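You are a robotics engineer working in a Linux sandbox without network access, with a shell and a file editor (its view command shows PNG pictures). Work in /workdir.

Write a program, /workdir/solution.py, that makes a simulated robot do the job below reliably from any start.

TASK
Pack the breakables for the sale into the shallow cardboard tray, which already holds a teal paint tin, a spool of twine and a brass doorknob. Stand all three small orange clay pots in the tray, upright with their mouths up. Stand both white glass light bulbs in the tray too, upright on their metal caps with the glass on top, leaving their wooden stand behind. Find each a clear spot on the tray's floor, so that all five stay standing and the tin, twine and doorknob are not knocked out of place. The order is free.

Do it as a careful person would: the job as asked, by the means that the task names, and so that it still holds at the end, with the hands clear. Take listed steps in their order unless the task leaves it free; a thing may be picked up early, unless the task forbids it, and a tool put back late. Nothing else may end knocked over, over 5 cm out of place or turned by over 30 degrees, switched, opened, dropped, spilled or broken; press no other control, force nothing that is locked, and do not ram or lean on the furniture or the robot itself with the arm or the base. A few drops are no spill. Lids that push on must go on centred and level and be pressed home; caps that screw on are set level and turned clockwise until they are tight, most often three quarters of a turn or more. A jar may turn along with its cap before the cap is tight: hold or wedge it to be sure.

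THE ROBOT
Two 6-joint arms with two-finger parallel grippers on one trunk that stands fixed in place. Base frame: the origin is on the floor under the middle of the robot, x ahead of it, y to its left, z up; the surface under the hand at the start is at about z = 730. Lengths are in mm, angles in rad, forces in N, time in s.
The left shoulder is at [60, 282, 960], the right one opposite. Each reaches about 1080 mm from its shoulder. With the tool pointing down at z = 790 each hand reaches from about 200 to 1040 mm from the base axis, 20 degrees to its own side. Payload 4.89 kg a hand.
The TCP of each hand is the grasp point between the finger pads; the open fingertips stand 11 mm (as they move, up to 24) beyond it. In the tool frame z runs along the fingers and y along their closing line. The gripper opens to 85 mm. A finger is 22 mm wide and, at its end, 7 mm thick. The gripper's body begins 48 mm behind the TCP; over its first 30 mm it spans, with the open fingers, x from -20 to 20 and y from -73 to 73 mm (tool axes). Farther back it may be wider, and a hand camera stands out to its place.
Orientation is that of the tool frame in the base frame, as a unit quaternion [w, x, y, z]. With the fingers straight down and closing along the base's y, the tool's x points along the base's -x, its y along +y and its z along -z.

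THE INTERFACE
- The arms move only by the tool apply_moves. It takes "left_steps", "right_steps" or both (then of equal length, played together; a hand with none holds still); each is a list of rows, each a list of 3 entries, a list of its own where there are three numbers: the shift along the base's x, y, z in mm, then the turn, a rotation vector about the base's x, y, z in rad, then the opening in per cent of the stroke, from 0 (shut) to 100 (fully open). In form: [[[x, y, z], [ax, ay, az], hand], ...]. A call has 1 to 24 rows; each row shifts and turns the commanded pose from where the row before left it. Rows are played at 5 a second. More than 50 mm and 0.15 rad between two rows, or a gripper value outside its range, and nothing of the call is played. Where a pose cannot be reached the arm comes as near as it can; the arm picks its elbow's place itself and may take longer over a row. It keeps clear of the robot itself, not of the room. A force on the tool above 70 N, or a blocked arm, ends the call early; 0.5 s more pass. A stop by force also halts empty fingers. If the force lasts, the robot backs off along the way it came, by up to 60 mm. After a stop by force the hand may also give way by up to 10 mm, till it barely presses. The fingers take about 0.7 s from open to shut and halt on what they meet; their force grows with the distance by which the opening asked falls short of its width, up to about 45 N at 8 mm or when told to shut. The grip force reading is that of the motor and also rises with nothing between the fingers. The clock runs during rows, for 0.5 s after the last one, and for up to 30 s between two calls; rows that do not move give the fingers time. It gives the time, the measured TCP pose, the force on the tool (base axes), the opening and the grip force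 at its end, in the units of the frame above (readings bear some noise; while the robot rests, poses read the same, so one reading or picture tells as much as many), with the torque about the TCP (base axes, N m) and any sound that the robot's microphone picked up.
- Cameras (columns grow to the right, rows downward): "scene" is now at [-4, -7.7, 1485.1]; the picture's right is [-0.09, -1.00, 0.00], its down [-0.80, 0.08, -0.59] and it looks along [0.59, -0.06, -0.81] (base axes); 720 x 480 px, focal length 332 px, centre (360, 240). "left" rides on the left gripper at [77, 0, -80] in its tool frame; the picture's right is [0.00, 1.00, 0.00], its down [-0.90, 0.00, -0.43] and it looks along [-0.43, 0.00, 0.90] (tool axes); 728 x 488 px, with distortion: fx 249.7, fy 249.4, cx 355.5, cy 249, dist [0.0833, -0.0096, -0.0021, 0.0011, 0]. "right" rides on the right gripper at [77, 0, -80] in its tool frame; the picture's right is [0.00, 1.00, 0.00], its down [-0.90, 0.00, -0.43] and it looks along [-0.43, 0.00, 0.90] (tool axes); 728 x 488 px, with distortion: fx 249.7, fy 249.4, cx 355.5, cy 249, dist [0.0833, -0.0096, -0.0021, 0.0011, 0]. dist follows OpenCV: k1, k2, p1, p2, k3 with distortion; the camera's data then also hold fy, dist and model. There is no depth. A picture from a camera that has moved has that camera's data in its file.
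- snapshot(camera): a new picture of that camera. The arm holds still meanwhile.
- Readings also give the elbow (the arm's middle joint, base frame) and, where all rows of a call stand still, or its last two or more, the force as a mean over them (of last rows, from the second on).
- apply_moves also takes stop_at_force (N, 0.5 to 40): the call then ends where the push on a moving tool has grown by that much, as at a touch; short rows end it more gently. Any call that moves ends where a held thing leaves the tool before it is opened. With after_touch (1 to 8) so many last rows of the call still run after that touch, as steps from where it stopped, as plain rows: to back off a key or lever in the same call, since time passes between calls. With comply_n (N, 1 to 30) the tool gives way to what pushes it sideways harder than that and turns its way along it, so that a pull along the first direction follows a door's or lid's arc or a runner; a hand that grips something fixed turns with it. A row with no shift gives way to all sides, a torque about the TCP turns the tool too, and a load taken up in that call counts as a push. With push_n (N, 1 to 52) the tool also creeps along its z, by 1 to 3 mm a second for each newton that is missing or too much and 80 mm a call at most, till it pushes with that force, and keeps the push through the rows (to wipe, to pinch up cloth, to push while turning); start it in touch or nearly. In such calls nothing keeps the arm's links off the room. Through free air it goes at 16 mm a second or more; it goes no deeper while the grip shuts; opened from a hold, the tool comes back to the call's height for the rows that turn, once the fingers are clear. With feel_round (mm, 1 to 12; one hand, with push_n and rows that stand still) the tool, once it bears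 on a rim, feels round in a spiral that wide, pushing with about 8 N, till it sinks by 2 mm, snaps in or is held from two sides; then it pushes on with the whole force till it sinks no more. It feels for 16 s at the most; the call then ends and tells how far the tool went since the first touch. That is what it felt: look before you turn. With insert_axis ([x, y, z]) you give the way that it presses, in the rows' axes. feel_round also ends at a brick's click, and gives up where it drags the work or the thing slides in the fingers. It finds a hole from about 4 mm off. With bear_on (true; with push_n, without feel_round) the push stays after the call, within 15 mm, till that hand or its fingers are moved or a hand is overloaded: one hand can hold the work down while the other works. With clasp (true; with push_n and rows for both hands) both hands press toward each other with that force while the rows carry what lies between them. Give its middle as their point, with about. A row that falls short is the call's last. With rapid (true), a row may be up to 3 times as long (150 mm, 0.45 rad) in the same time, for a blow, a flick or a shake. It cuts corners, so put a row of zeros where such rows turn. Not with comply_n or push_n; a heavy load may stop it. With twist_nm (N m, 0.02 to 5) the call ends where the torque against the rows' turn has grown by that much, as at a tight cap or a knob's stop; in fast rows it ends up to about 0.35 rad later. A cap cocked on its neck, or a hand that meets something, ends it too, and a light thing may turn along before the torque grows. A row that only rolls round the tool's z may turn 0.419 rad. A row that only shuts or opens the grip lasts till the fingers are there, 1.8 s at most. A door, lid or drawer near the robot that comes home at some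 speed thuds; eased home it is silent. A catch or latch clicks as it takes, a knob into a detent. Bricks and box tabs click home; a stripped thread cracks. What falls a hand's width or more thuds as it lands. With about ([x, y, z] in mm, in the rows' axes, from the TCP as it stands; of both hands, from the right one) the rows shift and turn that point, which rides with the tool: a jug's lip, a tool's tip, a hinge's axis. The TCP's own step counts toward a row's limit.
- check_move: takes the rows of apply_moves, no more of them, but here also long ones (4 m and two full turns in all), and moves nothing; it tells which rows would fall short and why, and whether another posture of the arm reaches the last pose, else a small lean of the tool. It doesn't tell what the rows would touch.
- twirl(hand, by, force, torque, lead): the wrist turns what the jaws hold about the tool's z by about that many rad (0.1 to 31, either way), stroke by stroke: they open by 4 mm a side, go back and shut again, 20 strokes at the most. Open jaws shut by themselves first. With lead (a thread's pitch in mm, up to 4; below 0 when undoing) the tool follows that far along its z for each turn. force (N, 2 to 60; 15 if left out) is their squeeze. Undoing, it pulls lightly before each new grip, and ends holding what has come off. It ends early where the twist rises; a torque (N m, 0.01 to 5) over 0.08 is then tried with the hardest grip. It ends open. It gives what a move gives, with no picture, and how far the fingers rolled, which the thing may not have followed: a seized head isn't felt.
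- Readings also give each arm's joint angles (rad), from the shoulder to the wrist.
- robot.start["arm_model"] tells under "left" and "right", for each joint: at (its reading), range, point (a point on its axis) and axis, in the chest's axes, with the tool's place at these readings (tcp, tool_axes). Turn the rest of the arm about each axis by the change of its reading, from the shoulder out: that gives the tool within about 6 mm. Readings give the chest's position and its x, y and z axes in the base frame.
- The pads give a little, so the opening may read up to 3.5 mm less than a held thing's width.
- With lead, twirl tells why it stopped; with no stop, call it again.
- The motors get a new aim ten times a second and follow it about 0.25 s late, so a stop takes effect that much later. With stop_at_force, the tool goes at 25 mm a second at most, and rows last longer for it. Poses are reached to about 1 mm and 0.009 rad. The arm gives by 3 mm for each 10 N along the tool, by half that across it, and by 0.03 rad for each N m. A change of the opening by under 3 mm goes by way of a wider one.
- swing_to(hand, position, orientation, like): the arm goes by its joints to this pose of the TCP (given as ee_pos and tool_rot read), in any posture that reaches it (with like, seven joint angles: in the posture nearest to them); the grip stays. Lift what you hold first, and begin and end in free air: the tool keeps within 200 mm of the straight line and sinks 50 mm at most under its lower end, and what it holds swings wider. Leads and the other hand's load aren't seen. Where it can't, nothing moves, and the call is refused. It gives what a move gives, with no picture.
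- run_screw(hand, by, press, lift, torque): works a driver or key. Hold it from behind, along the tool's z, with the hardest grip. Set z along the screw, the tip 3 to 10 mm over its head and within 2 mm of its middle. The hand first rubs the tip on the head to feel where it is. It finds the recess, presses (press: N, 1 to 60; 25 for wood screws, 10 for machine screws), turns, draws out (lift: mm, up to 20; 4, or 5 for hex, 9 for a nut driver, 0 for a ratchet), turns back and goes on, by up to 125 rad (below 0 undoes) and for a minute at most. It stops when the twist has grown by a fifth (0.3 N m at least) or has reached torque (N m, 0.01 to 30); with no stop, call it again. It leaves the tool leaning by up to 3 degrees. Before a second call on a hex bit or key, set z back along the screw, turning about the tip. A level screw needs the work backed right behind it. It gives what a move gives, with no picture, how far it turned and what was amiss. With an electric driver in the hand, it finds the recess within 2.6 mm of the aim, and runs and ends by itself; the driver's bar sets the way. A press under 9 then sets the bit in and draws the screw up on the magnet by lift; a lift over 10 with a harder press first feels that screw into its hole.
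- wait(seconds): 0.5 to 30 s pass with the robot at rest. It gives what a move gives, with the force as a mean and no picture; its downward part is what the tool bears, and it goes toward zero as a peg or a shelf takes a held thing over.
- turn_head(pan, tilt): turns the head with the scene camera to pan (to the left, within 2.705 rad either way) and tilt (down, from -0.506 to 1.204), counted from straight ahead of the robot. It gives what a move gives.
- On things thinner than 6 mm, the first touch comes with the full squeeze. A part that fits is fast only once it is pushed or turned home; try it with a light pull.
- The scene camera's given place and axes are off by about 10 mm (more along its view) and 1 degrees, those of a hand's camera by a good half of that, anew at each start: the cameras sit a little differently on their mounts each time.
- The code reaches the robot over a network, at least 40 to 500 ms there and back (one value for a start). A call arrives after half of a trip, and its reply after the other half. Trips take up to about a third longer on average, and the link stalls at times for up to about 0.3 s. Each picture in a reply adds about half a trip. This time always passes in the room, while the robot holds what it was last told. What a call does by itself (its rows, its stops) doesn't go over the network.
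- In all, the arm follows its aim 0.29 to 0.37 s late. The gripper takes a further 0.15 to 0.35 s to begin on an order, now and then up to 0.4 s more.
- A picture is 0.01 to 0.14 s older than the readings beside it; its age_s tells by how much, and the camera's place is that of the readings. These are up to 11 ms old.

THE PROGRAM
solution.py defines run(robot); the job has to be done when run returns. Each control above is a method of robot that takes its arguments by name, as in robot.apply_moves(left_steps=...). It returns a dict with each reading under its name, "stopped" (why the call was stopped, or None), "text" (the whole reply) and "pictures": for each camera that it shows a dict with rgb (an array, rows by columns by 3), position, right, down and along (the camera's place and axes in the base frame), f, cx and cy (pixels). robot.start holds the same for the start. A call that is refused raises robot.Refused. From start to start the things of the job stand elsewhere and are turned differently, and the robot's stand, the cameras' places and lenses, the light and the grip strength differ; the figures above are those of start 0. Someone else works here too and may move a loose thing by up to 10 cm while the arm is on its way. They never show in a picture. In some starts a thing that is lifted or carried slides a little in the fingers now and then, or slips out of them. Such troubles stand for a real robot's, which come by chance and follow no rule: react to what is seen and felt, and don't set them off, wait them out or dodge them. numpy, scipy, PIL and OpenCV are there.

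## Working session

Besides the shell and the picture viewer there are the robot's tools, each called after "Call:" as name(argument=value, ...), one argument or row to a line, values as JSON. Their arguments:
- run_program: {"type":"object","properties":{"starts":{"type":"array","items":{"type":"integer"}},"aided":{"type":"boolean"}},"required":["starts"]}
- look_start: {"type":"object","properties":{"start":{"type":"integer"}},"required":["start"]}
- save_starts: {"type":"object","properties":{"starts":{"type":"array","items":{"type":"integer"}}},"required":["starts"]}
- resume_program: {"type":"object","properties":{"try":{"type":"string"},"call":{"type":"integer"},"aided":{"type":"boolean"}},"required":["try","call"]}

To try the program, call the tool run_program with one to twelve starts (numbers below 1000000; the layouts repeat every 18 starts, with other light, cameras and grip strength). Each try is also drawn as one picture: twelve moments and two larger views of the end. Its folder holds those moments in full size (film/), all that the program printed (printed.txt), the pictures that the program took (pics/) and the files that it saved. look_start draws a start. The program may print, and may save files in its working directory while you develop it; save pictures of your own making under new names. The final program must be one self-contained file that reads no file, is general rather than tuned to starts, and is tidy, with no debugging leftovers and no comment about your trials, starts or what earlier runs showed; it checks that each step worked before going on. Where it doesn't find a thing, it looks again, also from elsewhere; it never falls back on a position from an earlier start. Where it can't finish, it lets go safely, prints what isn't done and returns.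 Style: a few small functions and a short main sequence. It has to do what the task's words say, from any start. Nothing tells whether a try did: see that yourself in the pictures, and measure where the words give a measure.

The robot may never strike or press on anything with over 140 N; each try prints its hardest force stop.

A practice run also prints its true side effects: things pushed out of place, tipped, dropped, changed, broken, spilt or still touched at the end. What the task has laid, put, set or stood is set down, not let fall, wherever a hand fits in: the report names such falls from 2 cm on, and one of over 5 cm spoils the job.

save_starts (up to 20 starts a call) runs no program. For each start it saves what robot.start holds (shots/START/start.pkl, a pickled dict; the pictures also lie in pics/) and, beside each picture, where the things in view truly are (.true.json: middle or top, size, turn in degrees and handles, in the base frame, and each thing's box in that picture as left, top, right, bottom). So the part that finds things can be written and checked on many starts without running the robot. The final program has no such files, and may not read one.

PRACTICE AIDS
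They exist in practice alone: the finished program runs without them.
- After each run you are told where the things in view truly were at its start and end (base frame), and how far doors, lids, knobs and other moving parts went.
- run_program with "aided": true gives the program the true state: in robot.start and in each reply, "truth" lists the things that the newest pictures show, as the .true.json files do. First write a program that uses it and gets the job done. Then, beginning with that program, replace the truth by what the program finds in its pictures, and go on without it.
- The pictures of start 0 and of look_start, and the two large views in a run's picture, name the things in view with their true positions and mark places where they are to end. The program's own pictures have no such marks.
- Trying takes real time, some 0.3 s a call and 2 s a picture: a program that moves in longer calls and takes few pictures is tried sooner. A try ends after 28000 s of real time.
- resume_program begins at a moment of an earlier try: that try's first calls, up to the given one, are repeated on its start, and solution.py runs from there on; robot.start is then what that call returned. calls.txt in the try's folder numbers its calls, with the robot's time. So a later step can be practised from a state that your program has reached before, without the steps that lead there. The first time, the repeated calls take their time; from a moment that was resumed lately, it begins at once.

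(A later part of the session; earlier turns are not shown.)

Call:
run_program(
  starts=[21,22,23,24,25,26,27,28,29,30,31,32],
  aided=true,
)

```text
start 21: the program ran to its end; ended at 275 s after 193 calls; force stops 0; side effects: none; picture: runs/011_start21/film.png
truly, at the start (base frame, mm): clay pot middle [387.0, -499.0, 765.0], turned 53.0 degrees; cob tray top [475.0, -50.0, 734.0], turned -90.0 degrees; clay pot middle [364.0, 257.0, 765.0], turned -9.0 degrees; clay pot middle [394.0, 494.0, 765.0], turned -122.0 degrees; light bulb middle [900.0, 70.0, 788.0], turned -90.0 degrees; light bulb middle [900.0, -10.0, 788.0], turned -90.0 degrees; enamel tin middle [543.0, -175.0, 783.0], turned 180.0 degrees; twine spool middle [400.0, -185.0, 764.0], turned 180.0 degrees; brass doorknob middle [467.0, -190.0, 764.0], turned 180.0 degrees; left screw middle [720.0, 385.0, 806.0], slid to 0.0 (shut 0.0, open 24.0); right screw middle [720.0, 275.0, 806.0], slid to 0.0 (shut 0.0, open 24.0); screw block middle [720.0, 330.0, 760.0], turned -90.0 degrees; dead battery box middle [760.0, 540.0, 767.0], turned -90.0 degrees; cob tray middle [475.0, -50.0, 757.0], turned -90.0 degrees; sale ticket middle [650.0, 120.0, 731.0], turned -92.0 degrees; sold stamp middle [640.0, 620.0, 769.0], turned -100.0 degrees
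truly, at the end (base frame, mm): clay pot middle [466.0, -110.0, 769.0], turned 56.0 degrees; cob tray top [475.0, -50.0, 734.0], turned -90.0 degrees; clay pot middle [441.0, 70.0, 769.0], turned -10.0 degrees; clay pot middle [416.0, -27.0, 769.0], turned -141.0 degrees; light bulb middle [539.0, 54.0, 784.0], turned -50.0 degrees; light bulb middle [537.0, -36.0, 784.0], turned -110.0 degrees; enamel tin middle [543.0, -175.0, 783.0], turned 180.0 degrees; twine spool middle [400.0, -185.0, 764.0], turned 180.0 degrees; brass doorknob middle [467.0, -190.0, 764.0], turned 180.0 degrees; cob tray middle [475.0, -50.0, 757.0], turned -90.0 degrees; long screwdriver middle [659.0, -61.0, 742.0], turned -85.0 degrees; left screw middle [720.0, 385.0, 806.0], slid to 0.0 (shut 0.0, open 24.0); sold stamp middle [640.0, 620.0, 769.0], turned -100.0 degrees; sale ticket middle [650.0, 120.0, 731.0], turned -92.0 degrees; cash box key middle [674.0, 710.0, 838.0], turned 180.0 degrees; cash box lock middle [674.0, 710.0, 820.0], turned to 0.0 degrees (shut 0.0, open 90.0)
truly, parts that move: left screw slides from 0 (shut) to 24 (open) mm: 0 at the start, 0 to 0 on the way, 0 at the end; right screw slides from 0 (shut) to 24 (open) mm: 0 at the start, 0 to 0 on the way, 0 at the end; spring scale pan slides from 0 (shut) to 24 (open) mm: 0.1 at the start, 0.1 to 0.1 on the way, 0.1 at the end; cash box lock turns from 0 (shut) to 90 (open) degrees: 0 at the start, 0 to 0 on the way, 0 at the end; cell tester probe slides from 0 (shut) to 22 (open) mm: -0 at the start, -0 to -0 on the way, -0 at the end; bulb tester test key slides from 0 (shut) to 4 (open) mm: -0 at the start, -0 to -0 on the way, -0 at the end
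cpu 10

start 22: the program ran to its end; ended at 321 s after 193 calls; force stops 0; side effects: none; picture: runs/011_start22/film.png
truly, at the start (base frame, mm): clay pot middle [424.0, -469.0, 765.0], turned 167.0 degrees; cob tray top [475.0, -100.0, 734.0], turned -90.0 degrees; clay pot middle [566.0, 243.0, 765.0], turned 92.0 degrees; clay pot middle [505.0, 379.0, 765.0], turned -108.0 degrees; light bulb middle [900.0, 20.0, 788.0], turned -90.0 degrees; light bulb middle [900.0, -60.0, 788.0], turned -90.0 degrees; enamel tin middle [543.0, -225.0, 783.0], turned 180.0 degrees; twine spool middle [400.0, -235.0, 764.0], turned -180.0 degrees; brass doorknob middle [467.0, -240.0, 764.0], turned -180.0 degrees; chair leg middle [625.0, -440.0, 750.0], turned -90.0 degrees; chair rail middle [710.0, -441.0, 742.0], turned 176.0 degrees; right screw middle [720.0, 225.0, 806.0], slid to 0.0 (shut 0.0, open 24.0); iron weight middle [900.0, -300.0, 764.0], turned -90.0 degrees; left screw middle [720.0, 335.0, 806.0], slid to 0.0 (shut 0.0, open 24.0); screw block middle [720.0, 280.0, 760.0], turned -90.0 degrees; iron weight middle [900.0, -230.0, 759.0], turned -90.0 degrees
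truly, at the end (base frame, mm): clay pot middle [462.0, -157.0, 769.0], turned 164.0 degrees; cob tray top [475.0, -100.0, 734.0], turned -90.0 degrees; clay pot middle [443.0, 22.0, 769.0], turned 90.0 degrees; clay pot middle [413.0, -74.0, 769.0], turned -126.0 degrees; light bulb middle [538.0, -1.0, 784.0], turned -50.0 degrees; light bulb middle [534.0, -93.0, 784.0], turned -100.0 degrees; enamel tin middle [543.0, -225.0, 783.0], turned 180.0 degrees; twine spool middle [400.0, -235.0, 764.0], turned 180.0 degrees; brass doorknob middle [467.0, -240.0, 764.0], turned 180.0 degrees; cob tray middle [475.0, -100.0, 757.0], turned -90.0 degrees; cash box key middle [674.0, 660.0, 838.0], turned 180.0 degrees; sold stamp middle [640.0, 570.0, 769.0], turned -100.0 degrees; long screwdriver middle [659.0, -111.0, 742.0], turned -85.0 degrees; cash box lock middle [674.0, 660.0, 820.0], turned to 0.0 degrees (shut 0.0, open 90.0); sale ticket middle [650.0, 70.0, 731.0], turned -92.0 degrees; left screw middle [720.0, 335.0, 806.0], slid to 0.0 (shut 0.0, open 24.0)
truly, parts that move: right screw slides from 0 (shut) to 24 (open) mm: 0 at the start, 0 to 0 on the way, 0 at the end; left screw slides from 0 (shut) to 24 (open) mm: 0 at the start, 0 to 0 on the way, 0 at the end; cash box lock turns from 0 (shut) to 90 (open) degrees: 0 at the start, 0 to 0 on the way, 0 at the end; spring scale pan slides from 0 (shut) to 24 (open) mm: 0.1 at the start, 0.1 to 0.1 on the way, 0.1 at the end; cell tester probe slides from 0 (shut) to 22 (open) mm: -0 at the start, -0 to -0 on the way, -0 at the end; bulb tester test key slides from 0 (shut) to 4 (open) mm: -0 at the start, -0 to -0 on the way, -0 at the end
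cpu 10

start 23: the program ran to its end; ended at 237 s after 170 calls; force stops 0; side effects: none; picture: runs/011_start23/film.png
truly, at the start (base frame, mm): clay pot middle [420.0, -313.0, 765.0], turned -28.0 degrees; cob tray top [475.0, -50.0, 734.0], turned -90.0 degrees; clay pot middle [352.0, 375.0, 765.0], turned -3.0 degrees; clay pot middle [506.0, 500.0, 765.0], turned -44.0 degrees; light bulb middle [900.0, 70.0, 788.0], turned -90.0 degrees; light bulb middle [900.0, -10.0, 788.0], turned -90.0 degrees; enamel tin middle [543.0, -175.0, 783.0], turned 180.0 degrees; twine spool middle [400.0, -185.0, 764.0], turned 180.0 degrees; brass doorknob middle [467.0, -190.0, 764.0], turned 180.0 degrees; left screw middle [720.0, 385.0, 806.0], slid to 0.0 (shut 0.0, open 24.0); right screw middle [720.0, 275.0, 806.0], slid to 0.0 (shut 0.0, open 24.0); dead battery box middle [760.0, 540.0, 767.0], turned -90.0 degrees; screw block middle [720.0, 330.0, 760.0], turned -90.0 degrees; sold stamp middle [640.0, 620.0, 769.0], turned -100.0 degrees; chair leg middle [625.0, -390.0, 750.0], turned -90.0 degrees; cash box key middle [674.0, 710.0, 838.0], turned 180.0 degrees
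truly, at the end (base frame, mm): clay pot middle [465.0, -112.0, 769.0], turned -31.0 degrees; cob tray top [475.0, -50.0, 734.0], turned -90.0 degrees; clay pot middle [439.0, 67.0, 769.0], turned 2.0 degrees; clay pot middle [413.0, -28.0, 769.0], turned -64.0 degrees; light bulb middle [535.0, 53.0, 784.0], turned -50.0 degrees; light bulb middle [533.0, -36.0, 784.0], turned -100.0 degrees; enamel tin middle [543.0, -175.0, 783.0], turned 180.0 degrees; twine spool middle [400.0, -185.0, 764.0], turned 180.0 degrees; brass doorknob middle [467.0, -190.0, 764.0], turned 180.0 degrees; cob tray middle [475.0, -50.0, 757.0], turned -90.0 degrees; long screwdriver middle [659.0, -61.0, 742.0], turned -85.0 degrees; left screw middle [720.0, 385.0, 806.0], slid to 0.0 (shut 0.0, open 24.0); sold stamp middle [640.0, 620.0, 769.0], turned -100.0 degrees; sale ticket middle [650.0, 120.0, 731.0], turned -92.0 degrees; cash box key middle [674.0, 710.0, 838.0], turned 180.0 degrees; cash box lock middle [674.0, 710.0, 820.0], turned to 0.0 degrees (shut 0.0, open 90.0)
truly, parts that move: left screw slides from 0 (shut) to 24 (open) mm: 0 at the start, 0 to 0 on the way, 0 at the end; right screw slides from 0 (shut) to 24 (open) mm: 0 at the start, 0 to 0 on the way, 0 at the end; spring scale pan slides from 0 (shut) to 24 (open) mm: 0.1 at the start, 0.1 to 0.1 on the way, 0.1 at the end; cash box lock turns from 0 (shut) to 90 (open) degrees: 0 at the start, 0 to 0 on the way, 0 at the end; bulb tester test key slides from 0 (shut) to 4 (open) mm: -0 at the start, -0 to -0 on the way, -0 at the end; cell tester probe slides from 0 (shut) to 22 (open) mm: -0 at the start, -0 to -0 on the way, -0 at the end
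cpu 9

start 24: the program ran to its end; ended at 249 s after 171 calls; force stops 0; side effects: none; picture: runs/011_start24/film.png
truly, at the start (base frame, mm): clay pot middle [580.0, -553.0, 765.0], turned -42.0 degrees; cob tray top [525.0, -100.0, 734.0], turned -90.0 degrees; clay pot middle [508.0, 155.0, 765.0], turned 36.0 degrees; clay pot middle [658.0, 472.0, 765.0], turned 173.0 degrees; light bulb middle [950.0, 20.0, 788.0], turned -90.0 degrees; light bulb middle [950.0, -60.0, 788.0], turned -90.0 degrees; enamel tin middle [593.0, -225.0, 783.0], turned 180.0 degrees; twine spool middle [450.0, -235.0, 764.0], turned 180.0 degrees; brass doorknob middle [517.0, -240.0, 764.0], turned 180.0 degrees; left screw middle [770.0, 335.0, 806.0], slid to 0.0 (shut 0.0, open 24.0); right screw middle [770.0, 225.0, 806.0], slid to 0.0 (shut 0.0, open 24.0); screw block middle [770.0, 280.0, 760.0], turned -90.0 degrees; cob tray middle [525.0, -100.0, 757.0], turned -90.0 degrees; sale ticket middle [700.0, 70.0, 731.0], turned -92.0 degrees; chair leg middle [675.0, -440.0, 750.0], turned -90.0 degrees; dead battery box middle [810.0, 490.0, 767.0], turned -90.0 degrees
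truly, at the end (base frame, mm): clay pot middle [515.0, -161.0, 769.0], turned -43.0 degrees; cob tray top [525.0, -100.0, 734.0], turned -90.0 degrees; clay pot middle [491.0, 18.0, 769.0], turned 36.0 degrees; clay pot middle [464.0, -78.0, 769.0], turned 151.0 degrees; light bulb middle [589.0, 3.0, 784.0], turned -50.0 degrees; light bulb middle [586.0, -85.0, 784.0], turned -100.0 degrees; enamel tin middle [593.0, -225.0, 783.0], turned 180.0 degrees; twine spool middle [450.0, -235.0, 764.0], turned 180.0 degrees; brass doorknob middle [517.0, -240.0, 764.0], turned 180.0 degrees; cob tray middle [525.0, -100.0, 757.0], turned -90.0 degrees; long screwdriver middle [709.0, -111.0, 742.0], turned -85.0 degrees; sale ticket middle [700.0, 70.0, 731.0], turned -92.0 degrees; sold stamp middle [690.0, 570.0, 769.0], turned -100.0 degrees; right screw middle [770.0, 225.0, 806.0], slid to 0.0 (shut 0.0, open 24.0); left screw middle [770.0, 335.0, 806.0], slid to 0.0 (shut 0.0, open 24.0); dead battery box middle [810.0, 490.0, 767.0], turned -90.0 degrees
truly, parts that move: left screw slides from 0 (shut) to 24 (open) mm: 0 at the start, 0 to 0 on the way, 0 at the end; right screw slides from 0 (shut) to 24 (open) mm: 0 at the start, 0 to 0 on the way, 0 at the end; cash box lock turns from 0 (shut) to 90 (open) degrees: 0 at the start, 0 to 0 on the way, 0 at the end; cell tester probe slides from 0 (shut) to 22 (open) mm: -0 at the start, -0 to -0 on the way, -0 at the end; bulb tester test key slides from 0 (shut) to 4 (open) mm: -0 at the start, -0 to -0 on the way, -0 at the end; spring scale pan slides from 0 (shut) to 24 (open) mm: 0.1 at the start, 0.1 to 0.1 on the way, 0.1 at the end
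cpu 8

start 25: the program ran to its end; ended at 109 s after 81 calls; force stops 0; side effects: claypot is still touched; picture: runs/011_start25/film.png
truly, at the start (base frame, mm): clay pot middle [363.0, -564.0, 765.0], turned 92.0 degrees; cob tray top [475.0, -50.0, 734.0], turned -90.0 degrees; clay pot middle [376.0, 358.0, 765.0], turned 146.0 degrees; clay pot middle [543.0, 231.0, 765.0], turned 118.0 degrees; light bulb middle [900.0, 70.0, 788.0], turned -90.0 degrees; light bulb middle [900.0, -10.0, 788.0], turned -90.0 degrees; enamel tin middle [543.0, -175.0, 783.0], turned 180.0 degrees; twine spool middle [400.0, -185.0, 764.0], turned -180.0 degrees; brass doorknob middle [467.0, -190.0, 764.0], turned -180.0 degrees; right screw middle [720.0, 275.0, 806.0], slid to 0.0 (shut 0.0, open 24.0); left screw middle [720.0, 385.0, 806.0], slid to 0.0 (shut 0.0, open 24.0); screw block middle [720.0, 330.0, 760.0], turned -90.0 degrees; sale ticket middle [650.0, 120.0, 731.0], turned -92.0 degrees; torch battery middle [896.0, 235.0, 760.0], turned -115.0 degrees; torch battery middle [894.0, 300.0, 760.0], turned -84.0 degrees; torch battery middle [897.0, 170.0, 760.0], turned -61.0 degrees
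truly, at the end (base frame, mm): clay pot middle [466.0, -108.0, 769.0], turned 96.0 degrees; cob tray top [475.0, -50.0, 734.0], turned -90.0 degrees; clay pot middle [376.0, 358.0, 765.0], turned 146.0 degrees; clay pot middle [441.0, 73.0, 770.0], turned 113.0 degrees; light bulb middle [900.0, 70.0, 788.0], turned -90.0 degrees; light bulb middle [900.0, -10.0, 788.0], turned -90.0 degrees; enamel tin middle [543.0, -175.0, 783.0], turned 180.0 degrees; twine spool middle [400.0, -185.0, 764.0], turned 180.0 degrees; brass doorknob middle [467.0, -190.0, 764.0], turned 180.0 degrees; cob tray middle [475.0, -50.0, 757.0], turned -90.0 degrees; long screwdriver middle [659.0, -61.0, 742.0], turned -85.0 degrees; sale ticket middle [650.0, 120.0, 731.0], turned -92.0 degrees; chair leg middle [625.0, -390.0, 750.0], turned -90.0 degrees; earth strap middle [670.0, -600.0, 737.0], turned -95.0 degrees; chair rail middle [710.0, -391.0, 742.0], turned 176.0 degrees; screw block middle [720.0, 330.0, 760.0], turned -90.0 degrees
truly, parts that move: right screw slides from 0 (shut) to 24 (open) mm: 0 at the start, 0 to 0 on the way, 0 at the end; left screw slides from 0 (shut) to 24 (open) mm: 0 at the start, 0 to 0 on the way, 0 at the end; cash box lock turns from 0 (shut) to 90 (open) degrees: 0 at the start, 0 to 0 on the way, 0 at the end; spring scale pan slides from 0 (shut) to 24 (open) mm: 0.1 at the start, 0.1 to 0.1 on the way, 0.1 at the end
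Not done: the spot is not clear
cpu 5

start 26: the program ran to its end; ended at 293 s after 194 calls; force stops 0; side effects: none; picture: runs/011_start26/film.png
truly, at the start (base frame, mm): clay pot middle [527.0, -375.0, 765.0], turned 78.0 degrees; cob tray top [475.0, 0.0, 734.0], turned -90.0 degrees; clay pot middle [407.0, 389.0, 765.0], turned 27.0 degrees; clay pot middle [480.0, 522.0, 765.0], turned -24.0 degrees; light bulb middle [900.0, 120.0, 788.0], turned -90.0 degrees; light bulb middle [900.0, 40.0, 788.0], turned -90.0 degrees; enamel tin middle [543.0, -125.0, 783.0], turned 180.0 degrees; twine spool middle [400.0, -135.0, 764.0], turned 180.0 degrees; brass doorknob middle [467.0, -140.0, 764.0], turned 180.0 degrees; right screw middle [720.0, 325.0, 806.0], slid to 0.0 (shut 0.0, open 24.0); screw block middle [720.0, 380.0, 760.0], turned -90.0 degrees; sale ticket middle [650.0, 170.0, 731.0], turned -92.0 degrees; cob tray middle [475.0, 0.0, 757.0], turned -90.0 degrees; long screwdriver middle [659.0, -11.0, 742.0], turned -85.0 degrees; chair leg middle [625.0, -340.0, 750.0], turned -90.0 degrees; chair rail middle [710.0, -341.0, 742.0], turned 176.0 degrees
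truly, at the end (base frame, mm): clay pot middle [466.0, -58.0, 769.0], turned 78.0 degrees; cob tray top [475.0, 0.0, 734.0], turned -90.0 degrees; clay pot middle [437.0, 122.0, 769.0], turned 26.0 degrees; clay pot middle [414.0, 26.0, 769.0], turned -43.0 degrees; light bulb middle [542.0, 114.0, 784.0], turned -50.0 degrees; light bulb middle [535.0, 21.0, 784.0], turned -69.0 degrees; enamel tin middle [543.0, -125.0, 783.0], turned 180.0 degrees; twine spool middle [400.0, -135.0, 764.0], turned 180.0 degrees; brass doorknob middle [467.0, -140.0, 764.0], turned 180.0 degrees; cob tray middle [475.0, 0.0, 757.0], turned -90.0 degrees; chair leg middle [625.0, -340.0, 750.0], turned -90.0 degrees; long screwdriver middle [659.0, -11.0, 742.0], turned -85.0 degrees; earth strap middle [670.0, -550.0, 737.0], turned -95.0 degrees; chair rail middle [710.0, -341.0, 742.0], turned 176.0 degrees; sale ticket middle [650.0, 170.0, 731.0], turned -92.0 degrees
truly, parts that move: right screw slides from 0 (shut) to 24 (open) mm: 0 at the start, 0 to 0 on the way, 0 at the end; left screw slides from 0 (shut) to 24 (open) mm: 0 at the start, 0 to 0 on the way, 0 at the end; spring scale pan slides from 0 (shut) to 24 (open) mm: 0.1 at the start, 0.1 to 0.1 on the way, 0.1 at the end; cash box lock turns from 0 (shut) to 90 (open) degrees: 0 at the start, 0 to 0 on the way, 0 at the end; cell tester probe slides from 0 (shut) to 22 (open) mm: -0 at the start, -0 to -0 on the way, -0 at the end; bulb tester test key slides from 0 (shut) to 4 (open) mm: -0 at the start, -0 to -0 on the way, -0 at the end
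cpu 10

start 27: the program ran to its end; ended at 306 s after 171 calls; force stops 0; side effects: none; picture: runs/011_start27/film.png
truly, at the start (base frame, mm): clay pot middle [525.0, -343.0, 765.0], turned -48.0 degrees; cob tray top [475.0, -50.0, 734.0], turned -90.0 degrees; clay pot middle [391.0, 291.0, 765.0], turned 147.0 degrees; clay pot middle [534.0, 373.0, 765.0], turned -49.0 degrees; light bulb middle [900.0, 70.0, 788.0], turned -90.0 degrees; light bulb middle [900.0, -10.0, 788.0], turned -90.0 degrees; enamel tin middle [543.0, -175.0, 783.0], turned 180.0 degrees; twine spool middle [400.0, -185.0, 764.0], turned 180.0 degrees; brass doorknob middle [467.0, -190.0, 764.0], turned 180.0 degrees; right screw middle [720.0, 275.0, 806.0], slid to 0.0 (shut 0.0, open 24.0); left screw middle [720.0, 385.0, 806.0], slid to 0.0 (shut 0.0, open 24.0); screw block middle [720.0, 330.0, 760.0], turned -90.0 degrees; sale ticket middle [650.0, 120.0, 731.0], turned -92.0 degrees; chair leg middle [625.0, -390.0, 750.0], turned -90.0 degrees; torch battery middle [894.0, 300.0, 760.0], turned -84.0 degrees; cob tray middle [475.0, -50.0, 757.0], turned -90.0 degrees
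truly, at the end (base frame, mm): clay pot middle [467.0, -109.0, 769.0], turned -68.0 degrees; cob tray top [475.0, -50.0, 734.0], turned -90.0 degrees; clay pot middle [438.0, 69.0, 769.0], turned 145.0 degrees; clay pot middle [413.0, -26.0, 769.0], turned -64.0 degrees; light bulb middle [540.0, 62.0, 784.0], turned -51.0 degrees; light bulb middle [535.0, -30.0, 784.0], turned -114.0 degrees; enamel tin middle [543.0, -175.0, 783.0], turned 180.0 degrees; twine spool middle [400.0, -185.0, 764.0], turned 180.0 degrees; brass doorknob middle [467.0, -190.0, 764.0], turned 180.0 degrees; cob tray middle [475.0, -50.0, 757.0], turned -90.0 degrees; long screwdriver middle [659.0, -61.0, 742.0], turned -85.0 degrees; left screw middle [720.0, 385.0, 806.0], slid to 0.0 (shut 0.0, open 24.0); sold stamp middle [640.0, 620.0, 769.0], turned -100.0 degrees; sale ticket middle [650.0, 120.0, 731.0], turned -92.0 degrees; cash box lock middle [674.0, 710.0, 820.0], turned to 0.0 degrees (shut 0.0, open 90.0); right screw middle [720.0, 275.0, 806.0], slid to 0.0 (shut 0.0, open 24.0)
truly, parts that move: right screw slides from 0 (shut) to 24 (open) mm: 0 at the start, 0 to 0 on the way, 0 at the end; left screw slides from 0 (shut) to 24 (open) mm: 0 at the start, 0 to 0 on the way, 0 at the end; cash box lock turns from 0 (shut) to 90 (open) degrees: 0 at the start, 0 to 0 on the way, 0 at the end; spring scale pan slides from 0 (shut) to 24 (open) mm: 0.1 at the start, 0.1 to 0.1 on the way, 0.1 at the end; cell tester probe slides from 0 (shut) to 22 (open) mm: -0 at the start, -0 to -0 on the way, -0 at the end; bulb tester test key slides from 0 (shut) to 4 (open) mm: -0 at the start, -0 to -0 on the way, -0 at the end
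cpu 8

start 28: the program ran to its end; ended at 280 s after 171 calls; force stops 0; side effects: none; picture: runs/011_start28/film.png
truly, at the start (base frame, mm): clay pot middle [412.0, -548.0, 765.0], turned -149.0 degrees; cob tray top [525.0, -100.0, 734.0], turned -90.0 degrees; clay pot middle [403.0, 348.0, 765.0], turned -173.0 degrees; clay pot middle [575.0, 150.0, 765.0], turned 98.0 degrees; light bulb middle [950.0, 20.0, 788.0], turned -90.0 degrees; light bulb middle [950.0, -60.0, 788.0], turned -90.0 degrees; enamel tin middle [593.0, -225.0, 783.0], turned 180.0 degrees; twine spool middle [450.0, -235.0, 764.0], turned 180.0 degrees; brass doorknob middle [517.0, -240.0, 764.0], turned 180.0 degrees; chair leg middle [675.0, -440.0, 750.0], turned -90.0 degrees; right screw middle [770.0, 225.0, 806.0], slid to 0.0 (shut 0.0, open 24.0); chair rail middle [760.0, -441.0, 742.0], turned 176.0 degrees; sale ticket middle [700.0, 70.0, 731.0], turned -92.0 degrees; cob tray middle [525.0, -100.0, 757.0], turned -90.0 degrees; long screwdriver middle [709.0, -111.0, 742.0], turned -85.0 degrees; screw block middle [770.0, 280.0, 760.0], turned -90.0 degrees
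truly, at the end (base frame, mm): clay pot middle [514.0, -160.0, 769.0], turned -150.0 degrees; cob tray top [525.0, -100.0, 734.0], turned -90.0 degrees; clay pot middle [463.0, -78.0, 769.0], turned 171.0 degrees; clay pot middle [492.0, 16.0, 769.0], turned 96.0 degrees; light bulb middle [591.0, -1.0, 784.0], turned -50.0 degrees; light bulb middle [586.0, -89.0, 784.0], turned -100.0 degrees; enamel tin middle [593.0, -225.0, 783.0], turned 180.0 degrees; twine spool middle [450.0, -235.0, 764.0], turned 180.0 degrees; brass doorknob middle [517.0, -240.0, 764.0], turned 180.0 degrees; cob tray middle [525.0, -100.0, 757.0], turned -90.0 degrees; long screwdriver middle [709.0, -111.0, 742.0], turned -85.0 degrees; sale ticket middle [700.0, 70.0, 731.0], turned -92.0 degrees; sold stamp middle [690.0, 570.0, 769.0], turned -100.0 degrees; right screw middle [770.0, 225.0, 806.0], slid to 0.0 (shut 0.0, open 24.0); left screw middle [770.0, 335.0, 806.0], slid to 0.0 (shut 0.0, open 24.0); dead battery box middle [810.0, 490.0, 767.0], turned -90.0 degrees
truly, parts that move: right screw slides from 0 (shut) to 24 (open) mm: 0 at the start, 0 to 0 on the way, 0 at the end; left screw slides from 0 (shut) to 24 (open) mm: 0 at the start, 0 to 0 on the way, 0 at the end; cash box lock turns from 0 (shut) to 90 (open) degrees: 0 at the start, 0 to 0 on the way, 0 at the end; cell tester probe slides from 0 (shut) to 22 (open) mm: -0 at the start, -0 to -0 on the way, -0 at the end; bulb tester test key slides from 0 (shut) to 4 (open) mm: -0 at the start, -0 to -0 on the way, -0 at the end; spring scale pan slides from 0 (shut) to 24 (open) mm: 0.1 at the start, 0.1 to 0.1 on the way, 0.1 at the end
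cpu 8

start 29: the program ran to its end; ended at 267 s after 193 calls; force stops 0; side effects: none; picture: runs/011_start29/film.png
truly, at the start (base frame, mm): clay pot middle [393.0, -410.0, 765.0], turned 100.0 degrees; cob tray top [475.0, -100.0, 734.0], turned -90.0 degrees; clay pot middle [389.0, 278.0, 765.0], turned 34.0 degrees; clay pot middle [434.0, 412.0, 765.0], turned -160.0 degrees; light bulb middle [900.0, 20.0, 788.0], turned -90.0 degrees; light bulb middle [900.0, -60.0, 788.0], turned -90.0 degrees; enamel tin middle [543.0, -225.0, 783.0], turned 180.0 degrees; twine spool middle [400.0, -235.0, 764.0], turned 180.0 degrees; brass doorknob middle [467.0, -240.0, 764.0], turned 180.0 degrees; left screw middle [720.0, 335.0, 806.0], slid to 0.0 (shut 0.0, open 24.0); right screw middle [720.0, 225.0, 806.0], slid to 0.0 (shut 0.0, open 24.0); screw block middle [720.0, 280.0, 760.0], turned -90.0 degrees; long screwdriver middle [659.0, -111.0, 742.0], turned -85.0 degrees; cob tray middle [475.0, -100.0, 757.0], turned -90.0 degrees; dead battery box middle [760.0, 490.0, 767.0], turned -90.0 degrees; torch battery middle [894.0, 250.0, 760.0], turned -84.0 degrees
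truly, at the end (base frame, mm): clay pot middle [463.0, -163.0, 769.0], turned 100.0 degrees; cob tray top [475.0, -100.0, 734.0], turned -90.0 degrees; clay pot middle [438.0, 17.0, 769.0], turned 32.0 degrees; clay pot middle [412.0, -77.0, 769.0], turned -172.0 degrees; light bulb middle [532.0, 4.0, 784.0], turned -50.0 degrees; light bulb middle [532.0, -87.0, 784.0], turned -100.0 degrees; enamel tin middle [543.0, -225.0, 783.0], turned 180.0 degrees; twine spool middle [400.0, -235.0, 764.0], turned 180.0 degrees; brass doorknob middle [467.0, -240.0, 764.0], turned 180.0 degrees; cob tray middle [475.0, -100.0, 757.0], turned -90.0 degrees; cash box key middle [674.0, 660.0, 838.0], turned 180.0 degrees; sold stamp middle [640.0, 570.0, 769.0], turned -100.0 degrees; long screwdriver middle [659.0, -111.0, 742.0], turned -85.0 degrees; cash box lock middle [674.0, 660.0, 820.0], turned to 0.0 degrees (shut 0.0, open 90.0); sale ticket middle [650.0, 70.0, 731.0], turned -92.0 degrees; left screw middle [720.0, 335.0, 806.0], slid to 0.0 (shut 0.0, open 24.0)
truly, parts that move: left screw slides from 0 (shut) to 24 (open) mm: 0 at the start, 0 to 0 on the way, 0 at the end; right screw slides from 0 (shut) to 24 (open) mm: 0 at the start, 0 to 0 on the way, 0 at the end; cash box lock turns from 0 (shut) to 90 (open) degrees: 0 at the start, 0 to 0 on the way, 0 at the end; spring scale pan slides from 0 (shut) to 24 (open) mm: 0.1 at the start, 0.1 to 0.1 on the way, 0.1 at the end; cell tester probe slides from 0 (shut) to 22 (open) mm: -0 at the start, -0 to -0 on the way, -0 at the end; bulb tester test key slides from 0 (shut) to 4 (open) mm: -0 at the start, -0 to -0 on the way, -0 at the end
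cpu 10

start 30: the program ran to its end; ended at 104 s after 81 calls; force stops 0; side effects: claypot is still touched; picture: runs/011_start30/film.png
truly, at the start (base frame, mm): clay pot middle [367.0, -411.0, 765.0], turned -64.0 degrees; cob tray top [475.0, -100.0, 734.0], turned -90.0 degrees; clay pot middle [365.0, 273.0, 765.0], turned -77.0 degrees; clay pot middle [591.0, 468.0, 765.0], turned 66.0 degrees; light bulb middle [900.0, 20.0, 788.0], turned -90.0 degrees; light bulb middle [900.0, -60.0, 788.0], turned -90.0 degrees; enamel tin middle [543.0, -225.0, 783.0], turned 180.0 degrees; twine spool middle [400.0, -235.0, 764.0], turned 180.0 degrees; brass doorknob middle [467.0, -240.0, 764.0], turned 180.0 degrees; right screw middle [720.0, 225.0, 806.0], slid to 0.0 (shut 0.0, open 24.0); left screw middle [720.0, 335.0, 806.0], slid to 0.0 (shut 0.0, open 24.0); cob tray middle [475.0, -100.0, 757.0], turned -90.0 degrees; screw block middle [720.0, 280.0, 760.0], turned -90.0 degrees; long screwdriver middle [659.0, -111.0, 742.0], turned -85.0 degrees; sale ticket middle [650.0, 70.0, 731.0], turned -92.0 degrees; chair leg middle [625.0, -440.0, 750.0], turned -90.0 degrees
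truly, at the end (base frame, mm): clay pot middle [465.0, -161.0, 769.0], turned -67.0 degrees; cob tray top [475.0, -100.0, 734.0], turned -90.0 degrees; clay pot middle [436.0, 21.0, 771.0], turned -68.0 degrees; clay pot middle [591.0, 468.0, 765.0], turned 66.0 degrees; light bulb middle [900.0, 20.0, 788.0], turned -90.0 degrees; light bulb middle [900.0, -60.0, 788.0], turned -90.0 degrees; enamel tin middle [543.0, -225.0, 783.0], turned 180.0 degrees; twine spool middle [400.0, -235.0, 764.0], turned 180.0 degrees; brass doorknob middle [467.0, -240.0, 764.0], turned 180.0 degrees; cob tray middle [475.0, -100.0, 757.0], turned -90.0 degrees; long screwdriver middle [659.0, -111.0, 742.0], turned -85.0 degrees; sale ticket middle [650.0, 70.0, 731.0], turned -92.0 degrees; chair leg middle [625.0, -440.0, 750.0], turned -90.0 degrees; chair rail middle [710.0, -441.0, 742.0], turned 176.0 degrees; earth strap middle [670.0, -650.0, 737.0], turned -95.0 degrees; screw block middle [720.0, 280.0, 760.0], turned -90.0 degrees
truly, parts that move: right screw slides from 0 (shut) to 24 (open) mm: 0 at the start, 0 to 0 on the way, 0 at the end; left screw slides from 0 (shut) to 24 (open) mm: 0 at the start, 0 to 0 on the way, 0 at the end; cash box lock turns from 0 (shut) to 90 (open) degrees: 0 at the start, 0 to 0 on the way, 0 at the end; spring scale pan slides from 0 (shut) to 24 (open) mm: 0.1 at the start, 0.1 to 0.1 on the way, 0.1 at the end
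Not done: the spot is not clear
cpu 5

start 31: the program ran to its end; ended at 308 s after 220 calls; force stops 0; side effects: none; picture: runs/011_start31/film.png
truly, at the start (base frame, mm): clay pot middle [444.0, -510.0, 765.0], turned 168.0 degrees; cob tray top [425.0, -50.0, 734.0], turned -90.0 degrees; clay pot middle [425.0, 302.0, 765.0], turned 46.0 degrees; clay pot middle [461.0, 545.0, 765.0], turned -24.0 degrees; light bulb middle [850.0, 70.0, 788.0], turned -90.0 degrees; light bulb middle [850.0, -10.0, 788.0], turned -90.0 degrees; enamel tin middle [493.0, -175.0, 783.0], turned 180.0 degrees; twine spool middle [350.0, -185.0, 764.0], turned 180.0 degrees; brass doorknob middle [417.0, -190.0, 764.0], turned 180.0 degrees; right screw middle [670.0, 275.0, 806.0], slid to 0.0 (shut 0.0, open 24.0); left screw middle [670.0, 385.0, 806.0], slid to 0.0 (shut 0.0, open 24.0); screw block middle [670.0, 330.0, 760.0], turned -90.0 degrees; torch battery middle [844.0, 300.0, 760.0], turned -84.0 degrees; torch battery middle [846.0, 235.0, 760.0], turned -115.0 degrees; torch battery middle [847.0, 170.0, 760.0], turned -61.0 degrees; driver trigger middle [840.0, 528.0, 796.0], slid to -0.0 (shut 0.0, open 4.0)
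truly, at the end (base frame, mm): clay pot middle [415.0, -109.0, 769.0], turned 167.0 degrees; cob tray top [425.0, -50.0, 734.0], turned -90.0 degrees; clay pot middle [391.0, 72.0, 769.0], turned 41.0 degrees; clay pot middle [371.0, -25.0, 769.0], turned 58.0 degrees; light bulb middle [485.0, 52.0, 784.0], turned -55.0 degrees; light bulb middle [485.0, -37.0, 784.0], turned -100.0 degrees; enamel tin middle [493.0, -175.0, 783.0], turned 180.0 degrees; twine spool middle [350.0, -185.0, 764.0], turned 180.0 degrees; brass doorknob middle [417.0, -190.0, 764.0], turned 180.0 degrees; left screw middle [670.0, 385.0, 806.0], slid to 0.0 (shut 0.0, open 24.0); cob tray middle [425.0, -50.0, 757.0], turned -90.0 degrees; sold stamp middle [590.0, 620.0, 769.0], turned -100.0 degrees; cash box key middle [624.0, 710.0, 838.0], turned 180.0 degrees; long screwdriver middle [609.0, -61.0, 742.0], turned -85.0 degrees; cash box lock middle [624.0, 710.0, 820.0], turned to 0.0 degrees (shut 0.0, open 90.0); sale ticket middle [600.0, 120.0, 731.0], turned -92.0 degrees
truly, parts that move: right screw slides from 0 (shut) to 24 (open) mm: 0 at the start, 0 to 0 on the way, 0 at the end; left screw slides from 0 (shut) to 24 (open) mm: 0 at the start, 0 to 0 on the way, 0 at the end; driver trigger slides from 0 (shut) to 4 (open) mm: -0 at the start, -0 to -0 on the way, -0 at the end; cash box lock turns from 0 (shut) to 90 (open) degrees: 0 at the start, 0 to 0 on the way, 0 at the end; spring scale pan slides from 0 (shut) to 24 (open) mm: 0.1 at the start, 0.1 to 0.1 on the way, 0.1 at the end; cell tester probe slides from 0 (shut) to 22 (open) mm: -0 at the start, -0 to -0 on the way, -0 at the end; bulb tester test key slides from 0 (shut) to 4 (open) mm: -0 at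 the start, -0 to -0 on the way, -0 at the end
cpu 12

start 32: the program ran to its end; ended at 287 s after 196 calls; force stops 0; side effects: none; picture: runs/011_start32/film.png
truly, at the start (base frame, mm): clay pot middle [504.0, -442.0, 765.0], turned -151.0 degrees; cob tray top [525.0, 0.0, 734.0], turned -90.0 degrees; clay pot middle [446.0, 383.0, 765.0], turned 93.0 degrees; clay pot middle [584.0, 539.0, 765.0], turned -79.0 degrees; light bulb middle [950.0, 120.0, 788.0], turned -90.0 degrees; light bulb middle [950.0, 40.0, 788.0], turned -90.0 degrees; enamel tin middle [593.0, -125.0, 783.0], turned 180.0 degrees; twine spool middle [450.0, -135.0, 764.0], turned 180.0 degrees; brass doorknob middle [517.0, -140.0, 764.0], turned 180.0 degrees; left screw middle [770.0, 435.0, 806.0], slid to 0.0 (shut 0.0, open 24.0); right screw middle [770.0, 325.0, 806.0], slid to 0.0 (shut 0.0, open 24.0); long screwdriver middle [709.0, -11.0, 742.0], turned -85.0 degrees; cob tray middle [525.0, 0.0, 757.0], turned -90.0 degrees; chair leg middle [675.0, -340.0, 750.0], turned -90.0 degrees; screw block middle [770.0, 380.0, 760.0], turned -90.0 degrees; chair rail middle [760.0, -341.0, 742.0], turned 176.0 degrees
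truly, at the end (base frame, mm): clay pot middle [516.0, -58.0, 769.0], turned -157.0 degrees; cob tray top [525.0, 0.0, 734.0], turned -90.0 degrees; clay pot middle [489.0, 118.0, 769.0], turned 90.0 degrees; clay pot middle [463.0, 23.0, 769.0], turned -98.0 degrees; light bulb middle [585.0, 110.0, 784.0], turned -54.0 degrees; light bulb middle [584.0, 15.0, 784.0], turned -56.0 degrees; enamel tin middle [593.0, -125.0, 783.0], turned 180.0 degrees; twine spool middle [450.0, -135.0, 764.0], turned 180.0 degrees; brass doorknob middle [517.0, -140.0, 764.0], turned 180.0 degrees; cob tray middle [525.0, 0.0, 757.0], turned -90.0 degrees; long screwdriver middle [709.0, -11.0, 742.0], turned -85.0 degrees; chair leg middle [675.0, -340.0, 750.0], turned -90.0 degrees; earth strap middle [720.0, -550.0, 737.0], turned -95.0 degrees; sale ticket middle [700.0, 170.0, 731.0], turned -92.0 degrees; chair rail middle [760.0, -341.0, 742.0], turned 176.0 degrees
truly, parts that move: left screw slides from 0 (shut) to 24 (open) mm: 0 at the start, 0 to 0 on the way, 0 at the end; right screw slides from 0 (shut) to 24 (open) mm: 0 at the start, 0 to 0 on the way, 0 at the end; spring scale pan slides from 0 (shut) to 24 (open) mm: 0.1 at the start, 0.1 to 0.1 on the way, 0.1 at the end; cash box lock turns from 0 (shut) to 90 (open) degrees: 0 at the start, 0 to 0 on the way, 0 at the end; cell tester probe slides from 0 (shut) to 22 (open) mm: -0 at the start, -0 to -0 on the way, -0 at the end; bulb tester test key slides from 0 (shut) to 4 (open) mm: -0 at the start, -0 to -0 on the way, -0 at the end
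cpu 11
```

```bash
cd /workdir; for s in 25 30; do tail -11 runs/011_start$s/log.txt | cut -c1-270; echo; done; for s in 21 22 26 29 31 32; do echo == $s; grep -B2 -A1 '^failed' runs/011_start$s/log.txt | cut -c1-200; grep '^tumbled' runs/011_start$s/log.txt | head -3; done; grep -h '^down' runs/011_start*/log.txt | awk '{printf "%s; ", $0}' | sed 's/down//g'
```

```text
  #73 snap left
confirm 0.9495604665655839 [-0.5  0.   0. ]
  #74 t98.4 left [543.9, 197.6, 794.8] w 25.9 F [-1.1, -0.7, 0.4] g 0.0   | [(' pot', [466.0, -108.0, 769.0], 0), (' pot', [376.0, 358.0, 765.0], 0), (' pot', [543.0, 231.0, 765.0], 0), ('bulb', [900.0, 70.0, 788.0], 0), ('bulb', [900.0, -10.0, 788.0], 0)]
  #75 t99.8 left [543.8, 197.6, 794.8] w 4.4 F [0.0, 0.3, -0.6] g 26.2   | [(' pot', [466.0, -108.0, 769.0], 0), (' pot', [376.0, 358.0, 765.0], 0), (' pot', [544.0, 232.0, 766.0], 0), ('bulb', [900.0, 70.0, 788.0], 0), ('bulb', [900.0, -10.0, 788.0], 0)]
  #76 t101.3 left [543.3, 197.7, 823.6] w 3.6 F [-0.8, -0.6, -0.6] g 25.0   | [(' pot', [466.0, -108.0, 769.0], 0), (' pot', [376.0, 358.0, 765.0], 0), (' pot', [541.0, 235.0, 778.0], 3), ('bulb', [900.0, 70.0, 788.0], 0), ('bulb', [900.0, -10.0, 788.0], 0)]
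  #77 t102.4 left [544.7, 197.8, 878.6] w 3.6 F [-0.4, -0.4, -2.3] g 24.9   | [(' pot', [466.0, -108.0, 769.0], 0), (' pot', [376.0, 358.0, 765.0], 0), (' pot', [542.0, 235.0, 833.0], 3), ('bulb', [900.0, 70.0, 788.0], 0), ('bulb', [900.0, -10.0, 788.0], 0)]
  #78 t104.0 left [439.0, 36.9, 878.9] w 3.6 F [-0.7, 0.0, -0.7] g 25.5   | [(' pot', [466.0, -108.0, 769.0], 0), (' pot', [376.0, 358.0, 765.0], 0), (' pot', [437.0, 73.0, 833.0], 3), ('bulb', [900.0, 70.0, 788.0], 0), ('bulb', [900.0, -10.0, 788.0], 0)]
  #79 t105.1 left [439.3, 37.1, 878.5] w 3.6 F [-0.9, 1.1, -1.0] g 25.4   | [(' pot', [466.0, -108.0, 769.0], 0), (' pot', [376.0, 358.0, 765.0], 0), (' pot', [437.0, 74.0, 833.0], 3), ('bulb', [900.0, 70.0, 788.0], 0), ('bulb', [900.0, -10.0, 788.0], 0)]
  #80 snap left
  #81 t108.7 left [443.1, 35.7, 815.4] w 3.6 F [-0.7, -0.5, 0.5] g 25.7 STOP stopped in row 14 (left hand): the force on the tool changed  | [(' pot', [466.0, -108.0, 769.0], 0), (' pot', [376.0, 358.0, 765.0], 0), (' pot', [441.0, 73.0, 770.0], 2), ('bulb', [900.0, 70.
down [ 1.1  -0.77 16.4 ] 3.6

  #73 snap left
confirm 0.9616280295632103 [-1.   0.5  0. ]
  #74 t93.6 left [365.8, 238.0, 793.3] w 26.4 F [0.5, 0.0, 0.0] g 0.0   | [(' pot', [465.0, -161.0, 769.0], 0), (' pot', [365.0, 273.0, 765.0], 0), (' pot', [591.0, 468.0, 765.0], 0), ('bulb', [900.0, 20.0, 788.0], 0), ('bulb', [900.0, -60.0, 788.0], 0)]
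  #75 t95.1 left [365.9, 238.1, 793.5] w 7.0 F [1.2, -0.1, 1.6] g 26.8   | [(' pot', [465.0, -161.0, 769.0], 0), (' pot', [366.0, 272.0, 765.0], 0), (' pot', [591.0, 468.0, 765.0], 0), ('bulb', [900.0, 20.0, 788.0], 0), ('bulb', [900.0, -60.0, 788.0], 0)]
  #76 t96.6 left [365.4, 238.0, 823.7] w 7.0 F [0.0, 0.2, -1.4] g 26.6   | [(' pot', [465.0, -161.0, 769.0], 0), (' pot', [365.0, 272.0, 795.0], 1), (' pot', [591.0, 468.0, 765.0], 0), ('bulb', [900.0, 20.0, 788.0], 0), ('bulb', [900.0, -60.0, 788.0], 0)]
  #77 t97.7 left [365.2, 239.8, 880.1] w 7.0 F [0.3, -0.4, -1.6] g 26.9   | [(' pot', [465.0, -161.0, 769.0], 0), (' pot', [365.0, 274.0, 852.0], 1), (' pot', [591.0, 468.0, 765.0], 0), ('bulb', [900.0, 20.0, 788.0], 0), ('bulb', [900.0, -60.0, 788.0], 0)]
  #78 t99.7 left [437.4, -17.5, 876.6] w 4.6 F [1.0, -0.4, -0.4] g 23.8   | [(' pot', [465.0, -161.0, 769.0], 0), (' pot', [434.0, 18.0, 823.0], 5), (' pot', [591.0, 468.0, 765.0], 0), ('bulb', [900.0, 20.0, 788.0], 0), ('bulb', [900.0, -60.0, 788.0], 0)]
  #79 t100.8 left [437.6, -17.2, 876.8] w 3.8 F [0.5, 0.1, -0.8] g 24.0   | [(' pot', [465.0, -161.0, 769.0], 0), (' pot', [434.0, 18.0, 823.0], 5), (' pot', [591.0, 468.0, 765.0], 0), ('bulb', [900.0, 20.0, 788.0], 0), ('bulb', [900.0, -60.0, 788.0], 0)]
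  #80 snap left
  #81 t104.0 left [439.4, -16.7, 822.7] w 3.8 F [-0.7, 0.1, -0.9] g 23.9 STOP stopped in row 13 (left hand): the force on the tool changed  | [(' pot', [465.0, -161.0, 769.0], 0), (' pot', [436.0, 21.0, 771.0], 1), (' pot', [591.0, 468.0, 765.0], 0), ('bulb', [900.0, 20
down [ 1.26 -0.71 23.7 ] 3.8

== 21
  #46 snap right
confirm 0.06428526980536324 [12.  -1.5  0. ]
failed [ 389.9 -453.3  854.9] 25.8
  #47 t58.5 right [390.2, -453.3, 937.5] w 85.3 F [0.5, -0.2, 0.0] g 0.1   | [(' pot', [443.0, -493.0, 765.0], 0), (' pot', [364.0, 257.0, 765.0], 0), (' pot', [394.0, 494.0, 765.0], 0), ('bulb', [900
== 22
  #46 snap right
confirm 0.1346991260846456 [5. 7. 0.]
failed [ 418.6 -424.   852.6] 26.0
  #47 t70.0 right [419.0, -423.9, 941.2] w 85.4 F [0.1, 0.2, 0.0] g 0.0   | [(' pot', [408.0, -410.0, 765.0], 0), (' pot', [566.0, 243.0, 765.0], 0), (' pot', [505.0, 379.0, 765.0], 0), ('bulb', [900.
== 26
  #77 t113.6 left [407.8, 351.1, 877.8] w 7.8 F [0.2, 0.4, 0.2] g 1.6   | [(' pot', [466.0, -58.0, 769.0], 0), (' pot', [410.0, 381.0, 835.0], 13), (' pot', [480.0, 522.0, 765.0], 0), ('bulb', [900.0,
  #78 t114.8 left [411.7, 317.5, 877.5] w 0.0 F [-0.6, -0.3, 0.5] g 23.6 STOP stopped in row 3 (left hand): the held thing left the tool;   | [(' pot', [466.0, -58.0, 769.0], 0), (' pot', [421.0, 356.
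failed [411.7 317.5 877.5] 0.0
  #79 t116.6 left [411.8, 319.0, 940.5] w 84.9 F [-0.3, -0.2, 0.5] g 0.1   | [(' pot', [466.0, -58.0, 769.0], 0), (' pot', [421.0, 356.0, 765.0], 0), (' pot', [480.0, 522.0, 765.0], 0), ('bulb', [900.
== 29
  #98 snap left
confirm 0.09883494962725722 [-10.   9.   0.]
failed [438.7 366.3 855.7] 25.9
  #99 t132.0 left [438.6, 364.3, 939.9] w 85.4 F [-0.3, 0.3, -0.6] g 0.0   | [(' pot', [463.0, -163.0, 769.0], 0), (' pot', [438.0, 17.0, 769.0], 0), (' pot', [408.0, 358.0, 765.0], 0), ('bulb', [900.
== 31
  #46 snap right
confirm 0.026471591421536038 [ -7.5 -10.5   0. ]
failed [ 443.4 -465.7  855.5] 26.1
  #47 t56.3 right [443.8, -466.3, 941.5] w 85.1 F [-0.4, -0.7, -0.2] g 0.0   | [(' pot', [401.0, -576.0, 765.0], 0), (' pot', [425.0, 302.0, 765.0], 0), (' pot', [461.0, 545.0, 765.0], 0), ('bulb', [8
--
  #124 t164.2 left [460.7, 508.6, 888.6] w 3.5 F [-0.4, -1.2, -1.8] g 16.9   | [(' pot', [415.0, -109.0, 769.0], 0), (' pot', [391.0, 72.0, 769.0], 0), (' pot', [461.0, 543.0, 859.0], 1), ('bulb', [85
  #125 t166.6 left [401.8, 187.0, 889.0] w 0.0 F [-0.2, 0.8, 0.1] g 15.7 STOP stopped in row 10 (left hand): the held thing left the tool;  | [(' pot', [415.0, -109.0, 769.0], 0), (' pot', [391.0, 72.
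failed [401.8 187.  889. ] 0.0
  #126 t168.4 left [401.4, 190.3, 939.2] w 85.4 F [0.0, 0.1, -0.1] g 0.1   | [(' pot', [415.0, -109.0, 769.0], 0), (' pot', [391.0, 72.0, 769.0], 0), (' pot', [397.0, 238.0, 761.0], 82), ('bulb', [850
tumbled pot 0.9490928649902344 [396.62 238.95 758.45] 82.47728643274726 [-0.17 -0.98  0.13] 719.5054814435807
== 32
  #50 t65.5 right [504.8, -408.3, 916.2] w 9.5 F [0.2, -0.2, 0.0] g 0.3   | [(' pot', [502.0, -436.0, 868.0], 16), (' pot', [446.0, 383.0, 765.0], 0), (' pot', [584.0, 539.0, 765.0], 0), ('bulb', [950
  #51 t66.7 right [504.7, -362.5, 915.3] w 0.1 F [0.3, -1.4, 0.4] g 16.6 STOP stopped in row 3 (right hand): the held thing left the tool;  | [(' pot', [500.0, -456.0, 762.0], 79), (' pot', [446.0, 38
failed [ 504.7 -362.5  915.3] 0.1
  #52 t68.3 right [506.2, -363.6, 941.0] w 85.1 F [-0.4, 0.7, -0.4] g 0.1   | [(' pot', [507.0, -458.0, 761.0], 82), (' pot', [446.0, 383.0, 765.0], 0), (' pot', [584.0, 539.0, 765.0], 0), ('bulb', [9
tumbled pot 0.9423856735229492 [ 508.   -458.38  760.67] 82.08271564656005 [ 0.01 -0.99  0.14] 721.897645519512
 [ 1.06 -1.2  -0.7 ] 7.3;  [-0.43  0.83 -0.6 ] 7.0;  [-0.26 -0.48  0.5 ] 6.7;  [-0.47 -0.42  0.2 ] 59.1;  [0.34 0.95 0.1 ] 59.4;  [-1.55  0.36 -1.5 ] 6.5;  [0.95 0.19 1.2 ] 8.4;  [-0.19 -0.43  1.2 ] 6.0;  [-0.63 -1.28  3.8 ] 59.4;  [ 0.95 -0.94 -0.9 ] 59.2;  [ 0.74  0.36 -0.3 ] 6.8;  [ 0.73 -1.53 -1.6 ] 8.5;  [ 0.68  1.28 -2.  ] 8.6;  [ 0.34  0.46 -1.2 ] 59.3;  [-0.95 -1.    3.3 ] 59.1;  [0.9  0.46 0.6 ] 8.4;  [0.34 0.78 0.3 ] 7.8;  [-1.33 -0.48 -0.8 ] 7.6;  [-0.49  0.36 -0.4 ] 59.1;  [-1.13  1.4  -0.7 ] 59.2;  [-0.71  0.14  1.9 ] 8.3;  [ 1.1  -0.77 16.4 ] 3.6;  [1.57 0.1  0.9 ] 7.1;  [ 1.03 -0.27 11.9 ] 3.6;  [ 0.08 -0.47  3.7 ] 3.7;  [0.61 0.51 0.7 ] 59.3;  [ 0.63 -0.49 -0.7 ] 59.1;  [ 0.84 -0.04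 -0.9 ] 4.1;  [-0.51 -0.73 -1.3 ] 7.5;  [-0.02  0.29  0.4 ] 8.2;  [-0.53  0.5  -0.2 ] 59.2;  [ 0.52 -1.25  2.3 ] 58.9;  [-0.54  0.11 -3.  ] 6.4;  [ 1.56 -0.94  0.3 ] 8.2;  [0.79 0.24 1.8 ] 7.4;  [ 0.77 -0.51  2.5 ] 59.2;  [0.78 1.34 1.7 ] 59.4;  [-0.64 -1.69  2.5 ] 7.5;  [-0.54  0.79 -0.8 ] 6.6;  [-2.19  2.08  2.6 ] 6.4;  [-1.04  0.15  3.2 ] 59.5;  [ 0.58 -0.36 -1.7 ] 59.2;  [2.45 0.77 4.4 ] 3.5;  [ 1.26 -0.71 23.7 ] 3.8;  [ 0.06 -0.46  1.6 ] 7.3;  [0.11 1.28 4.5 ] 7.9;  [0.48 0.06 1.3 ] 75.1;  [-0.06 -0.3   1.5 ] 58.3;  [ 0.29 -0.5  -0.5 ] 59.1;  [ 1.29  1.4  -1.2 ] 4.0;  [-2.27 -1.61  1.9 ] 8.4;  [ 0.32 -0.47  0.6 ] 7.4;  [1.02 1.26 1.3 ] 58.8;  [ 0.73 -1.39 -1.8 ] 58.4; 
```

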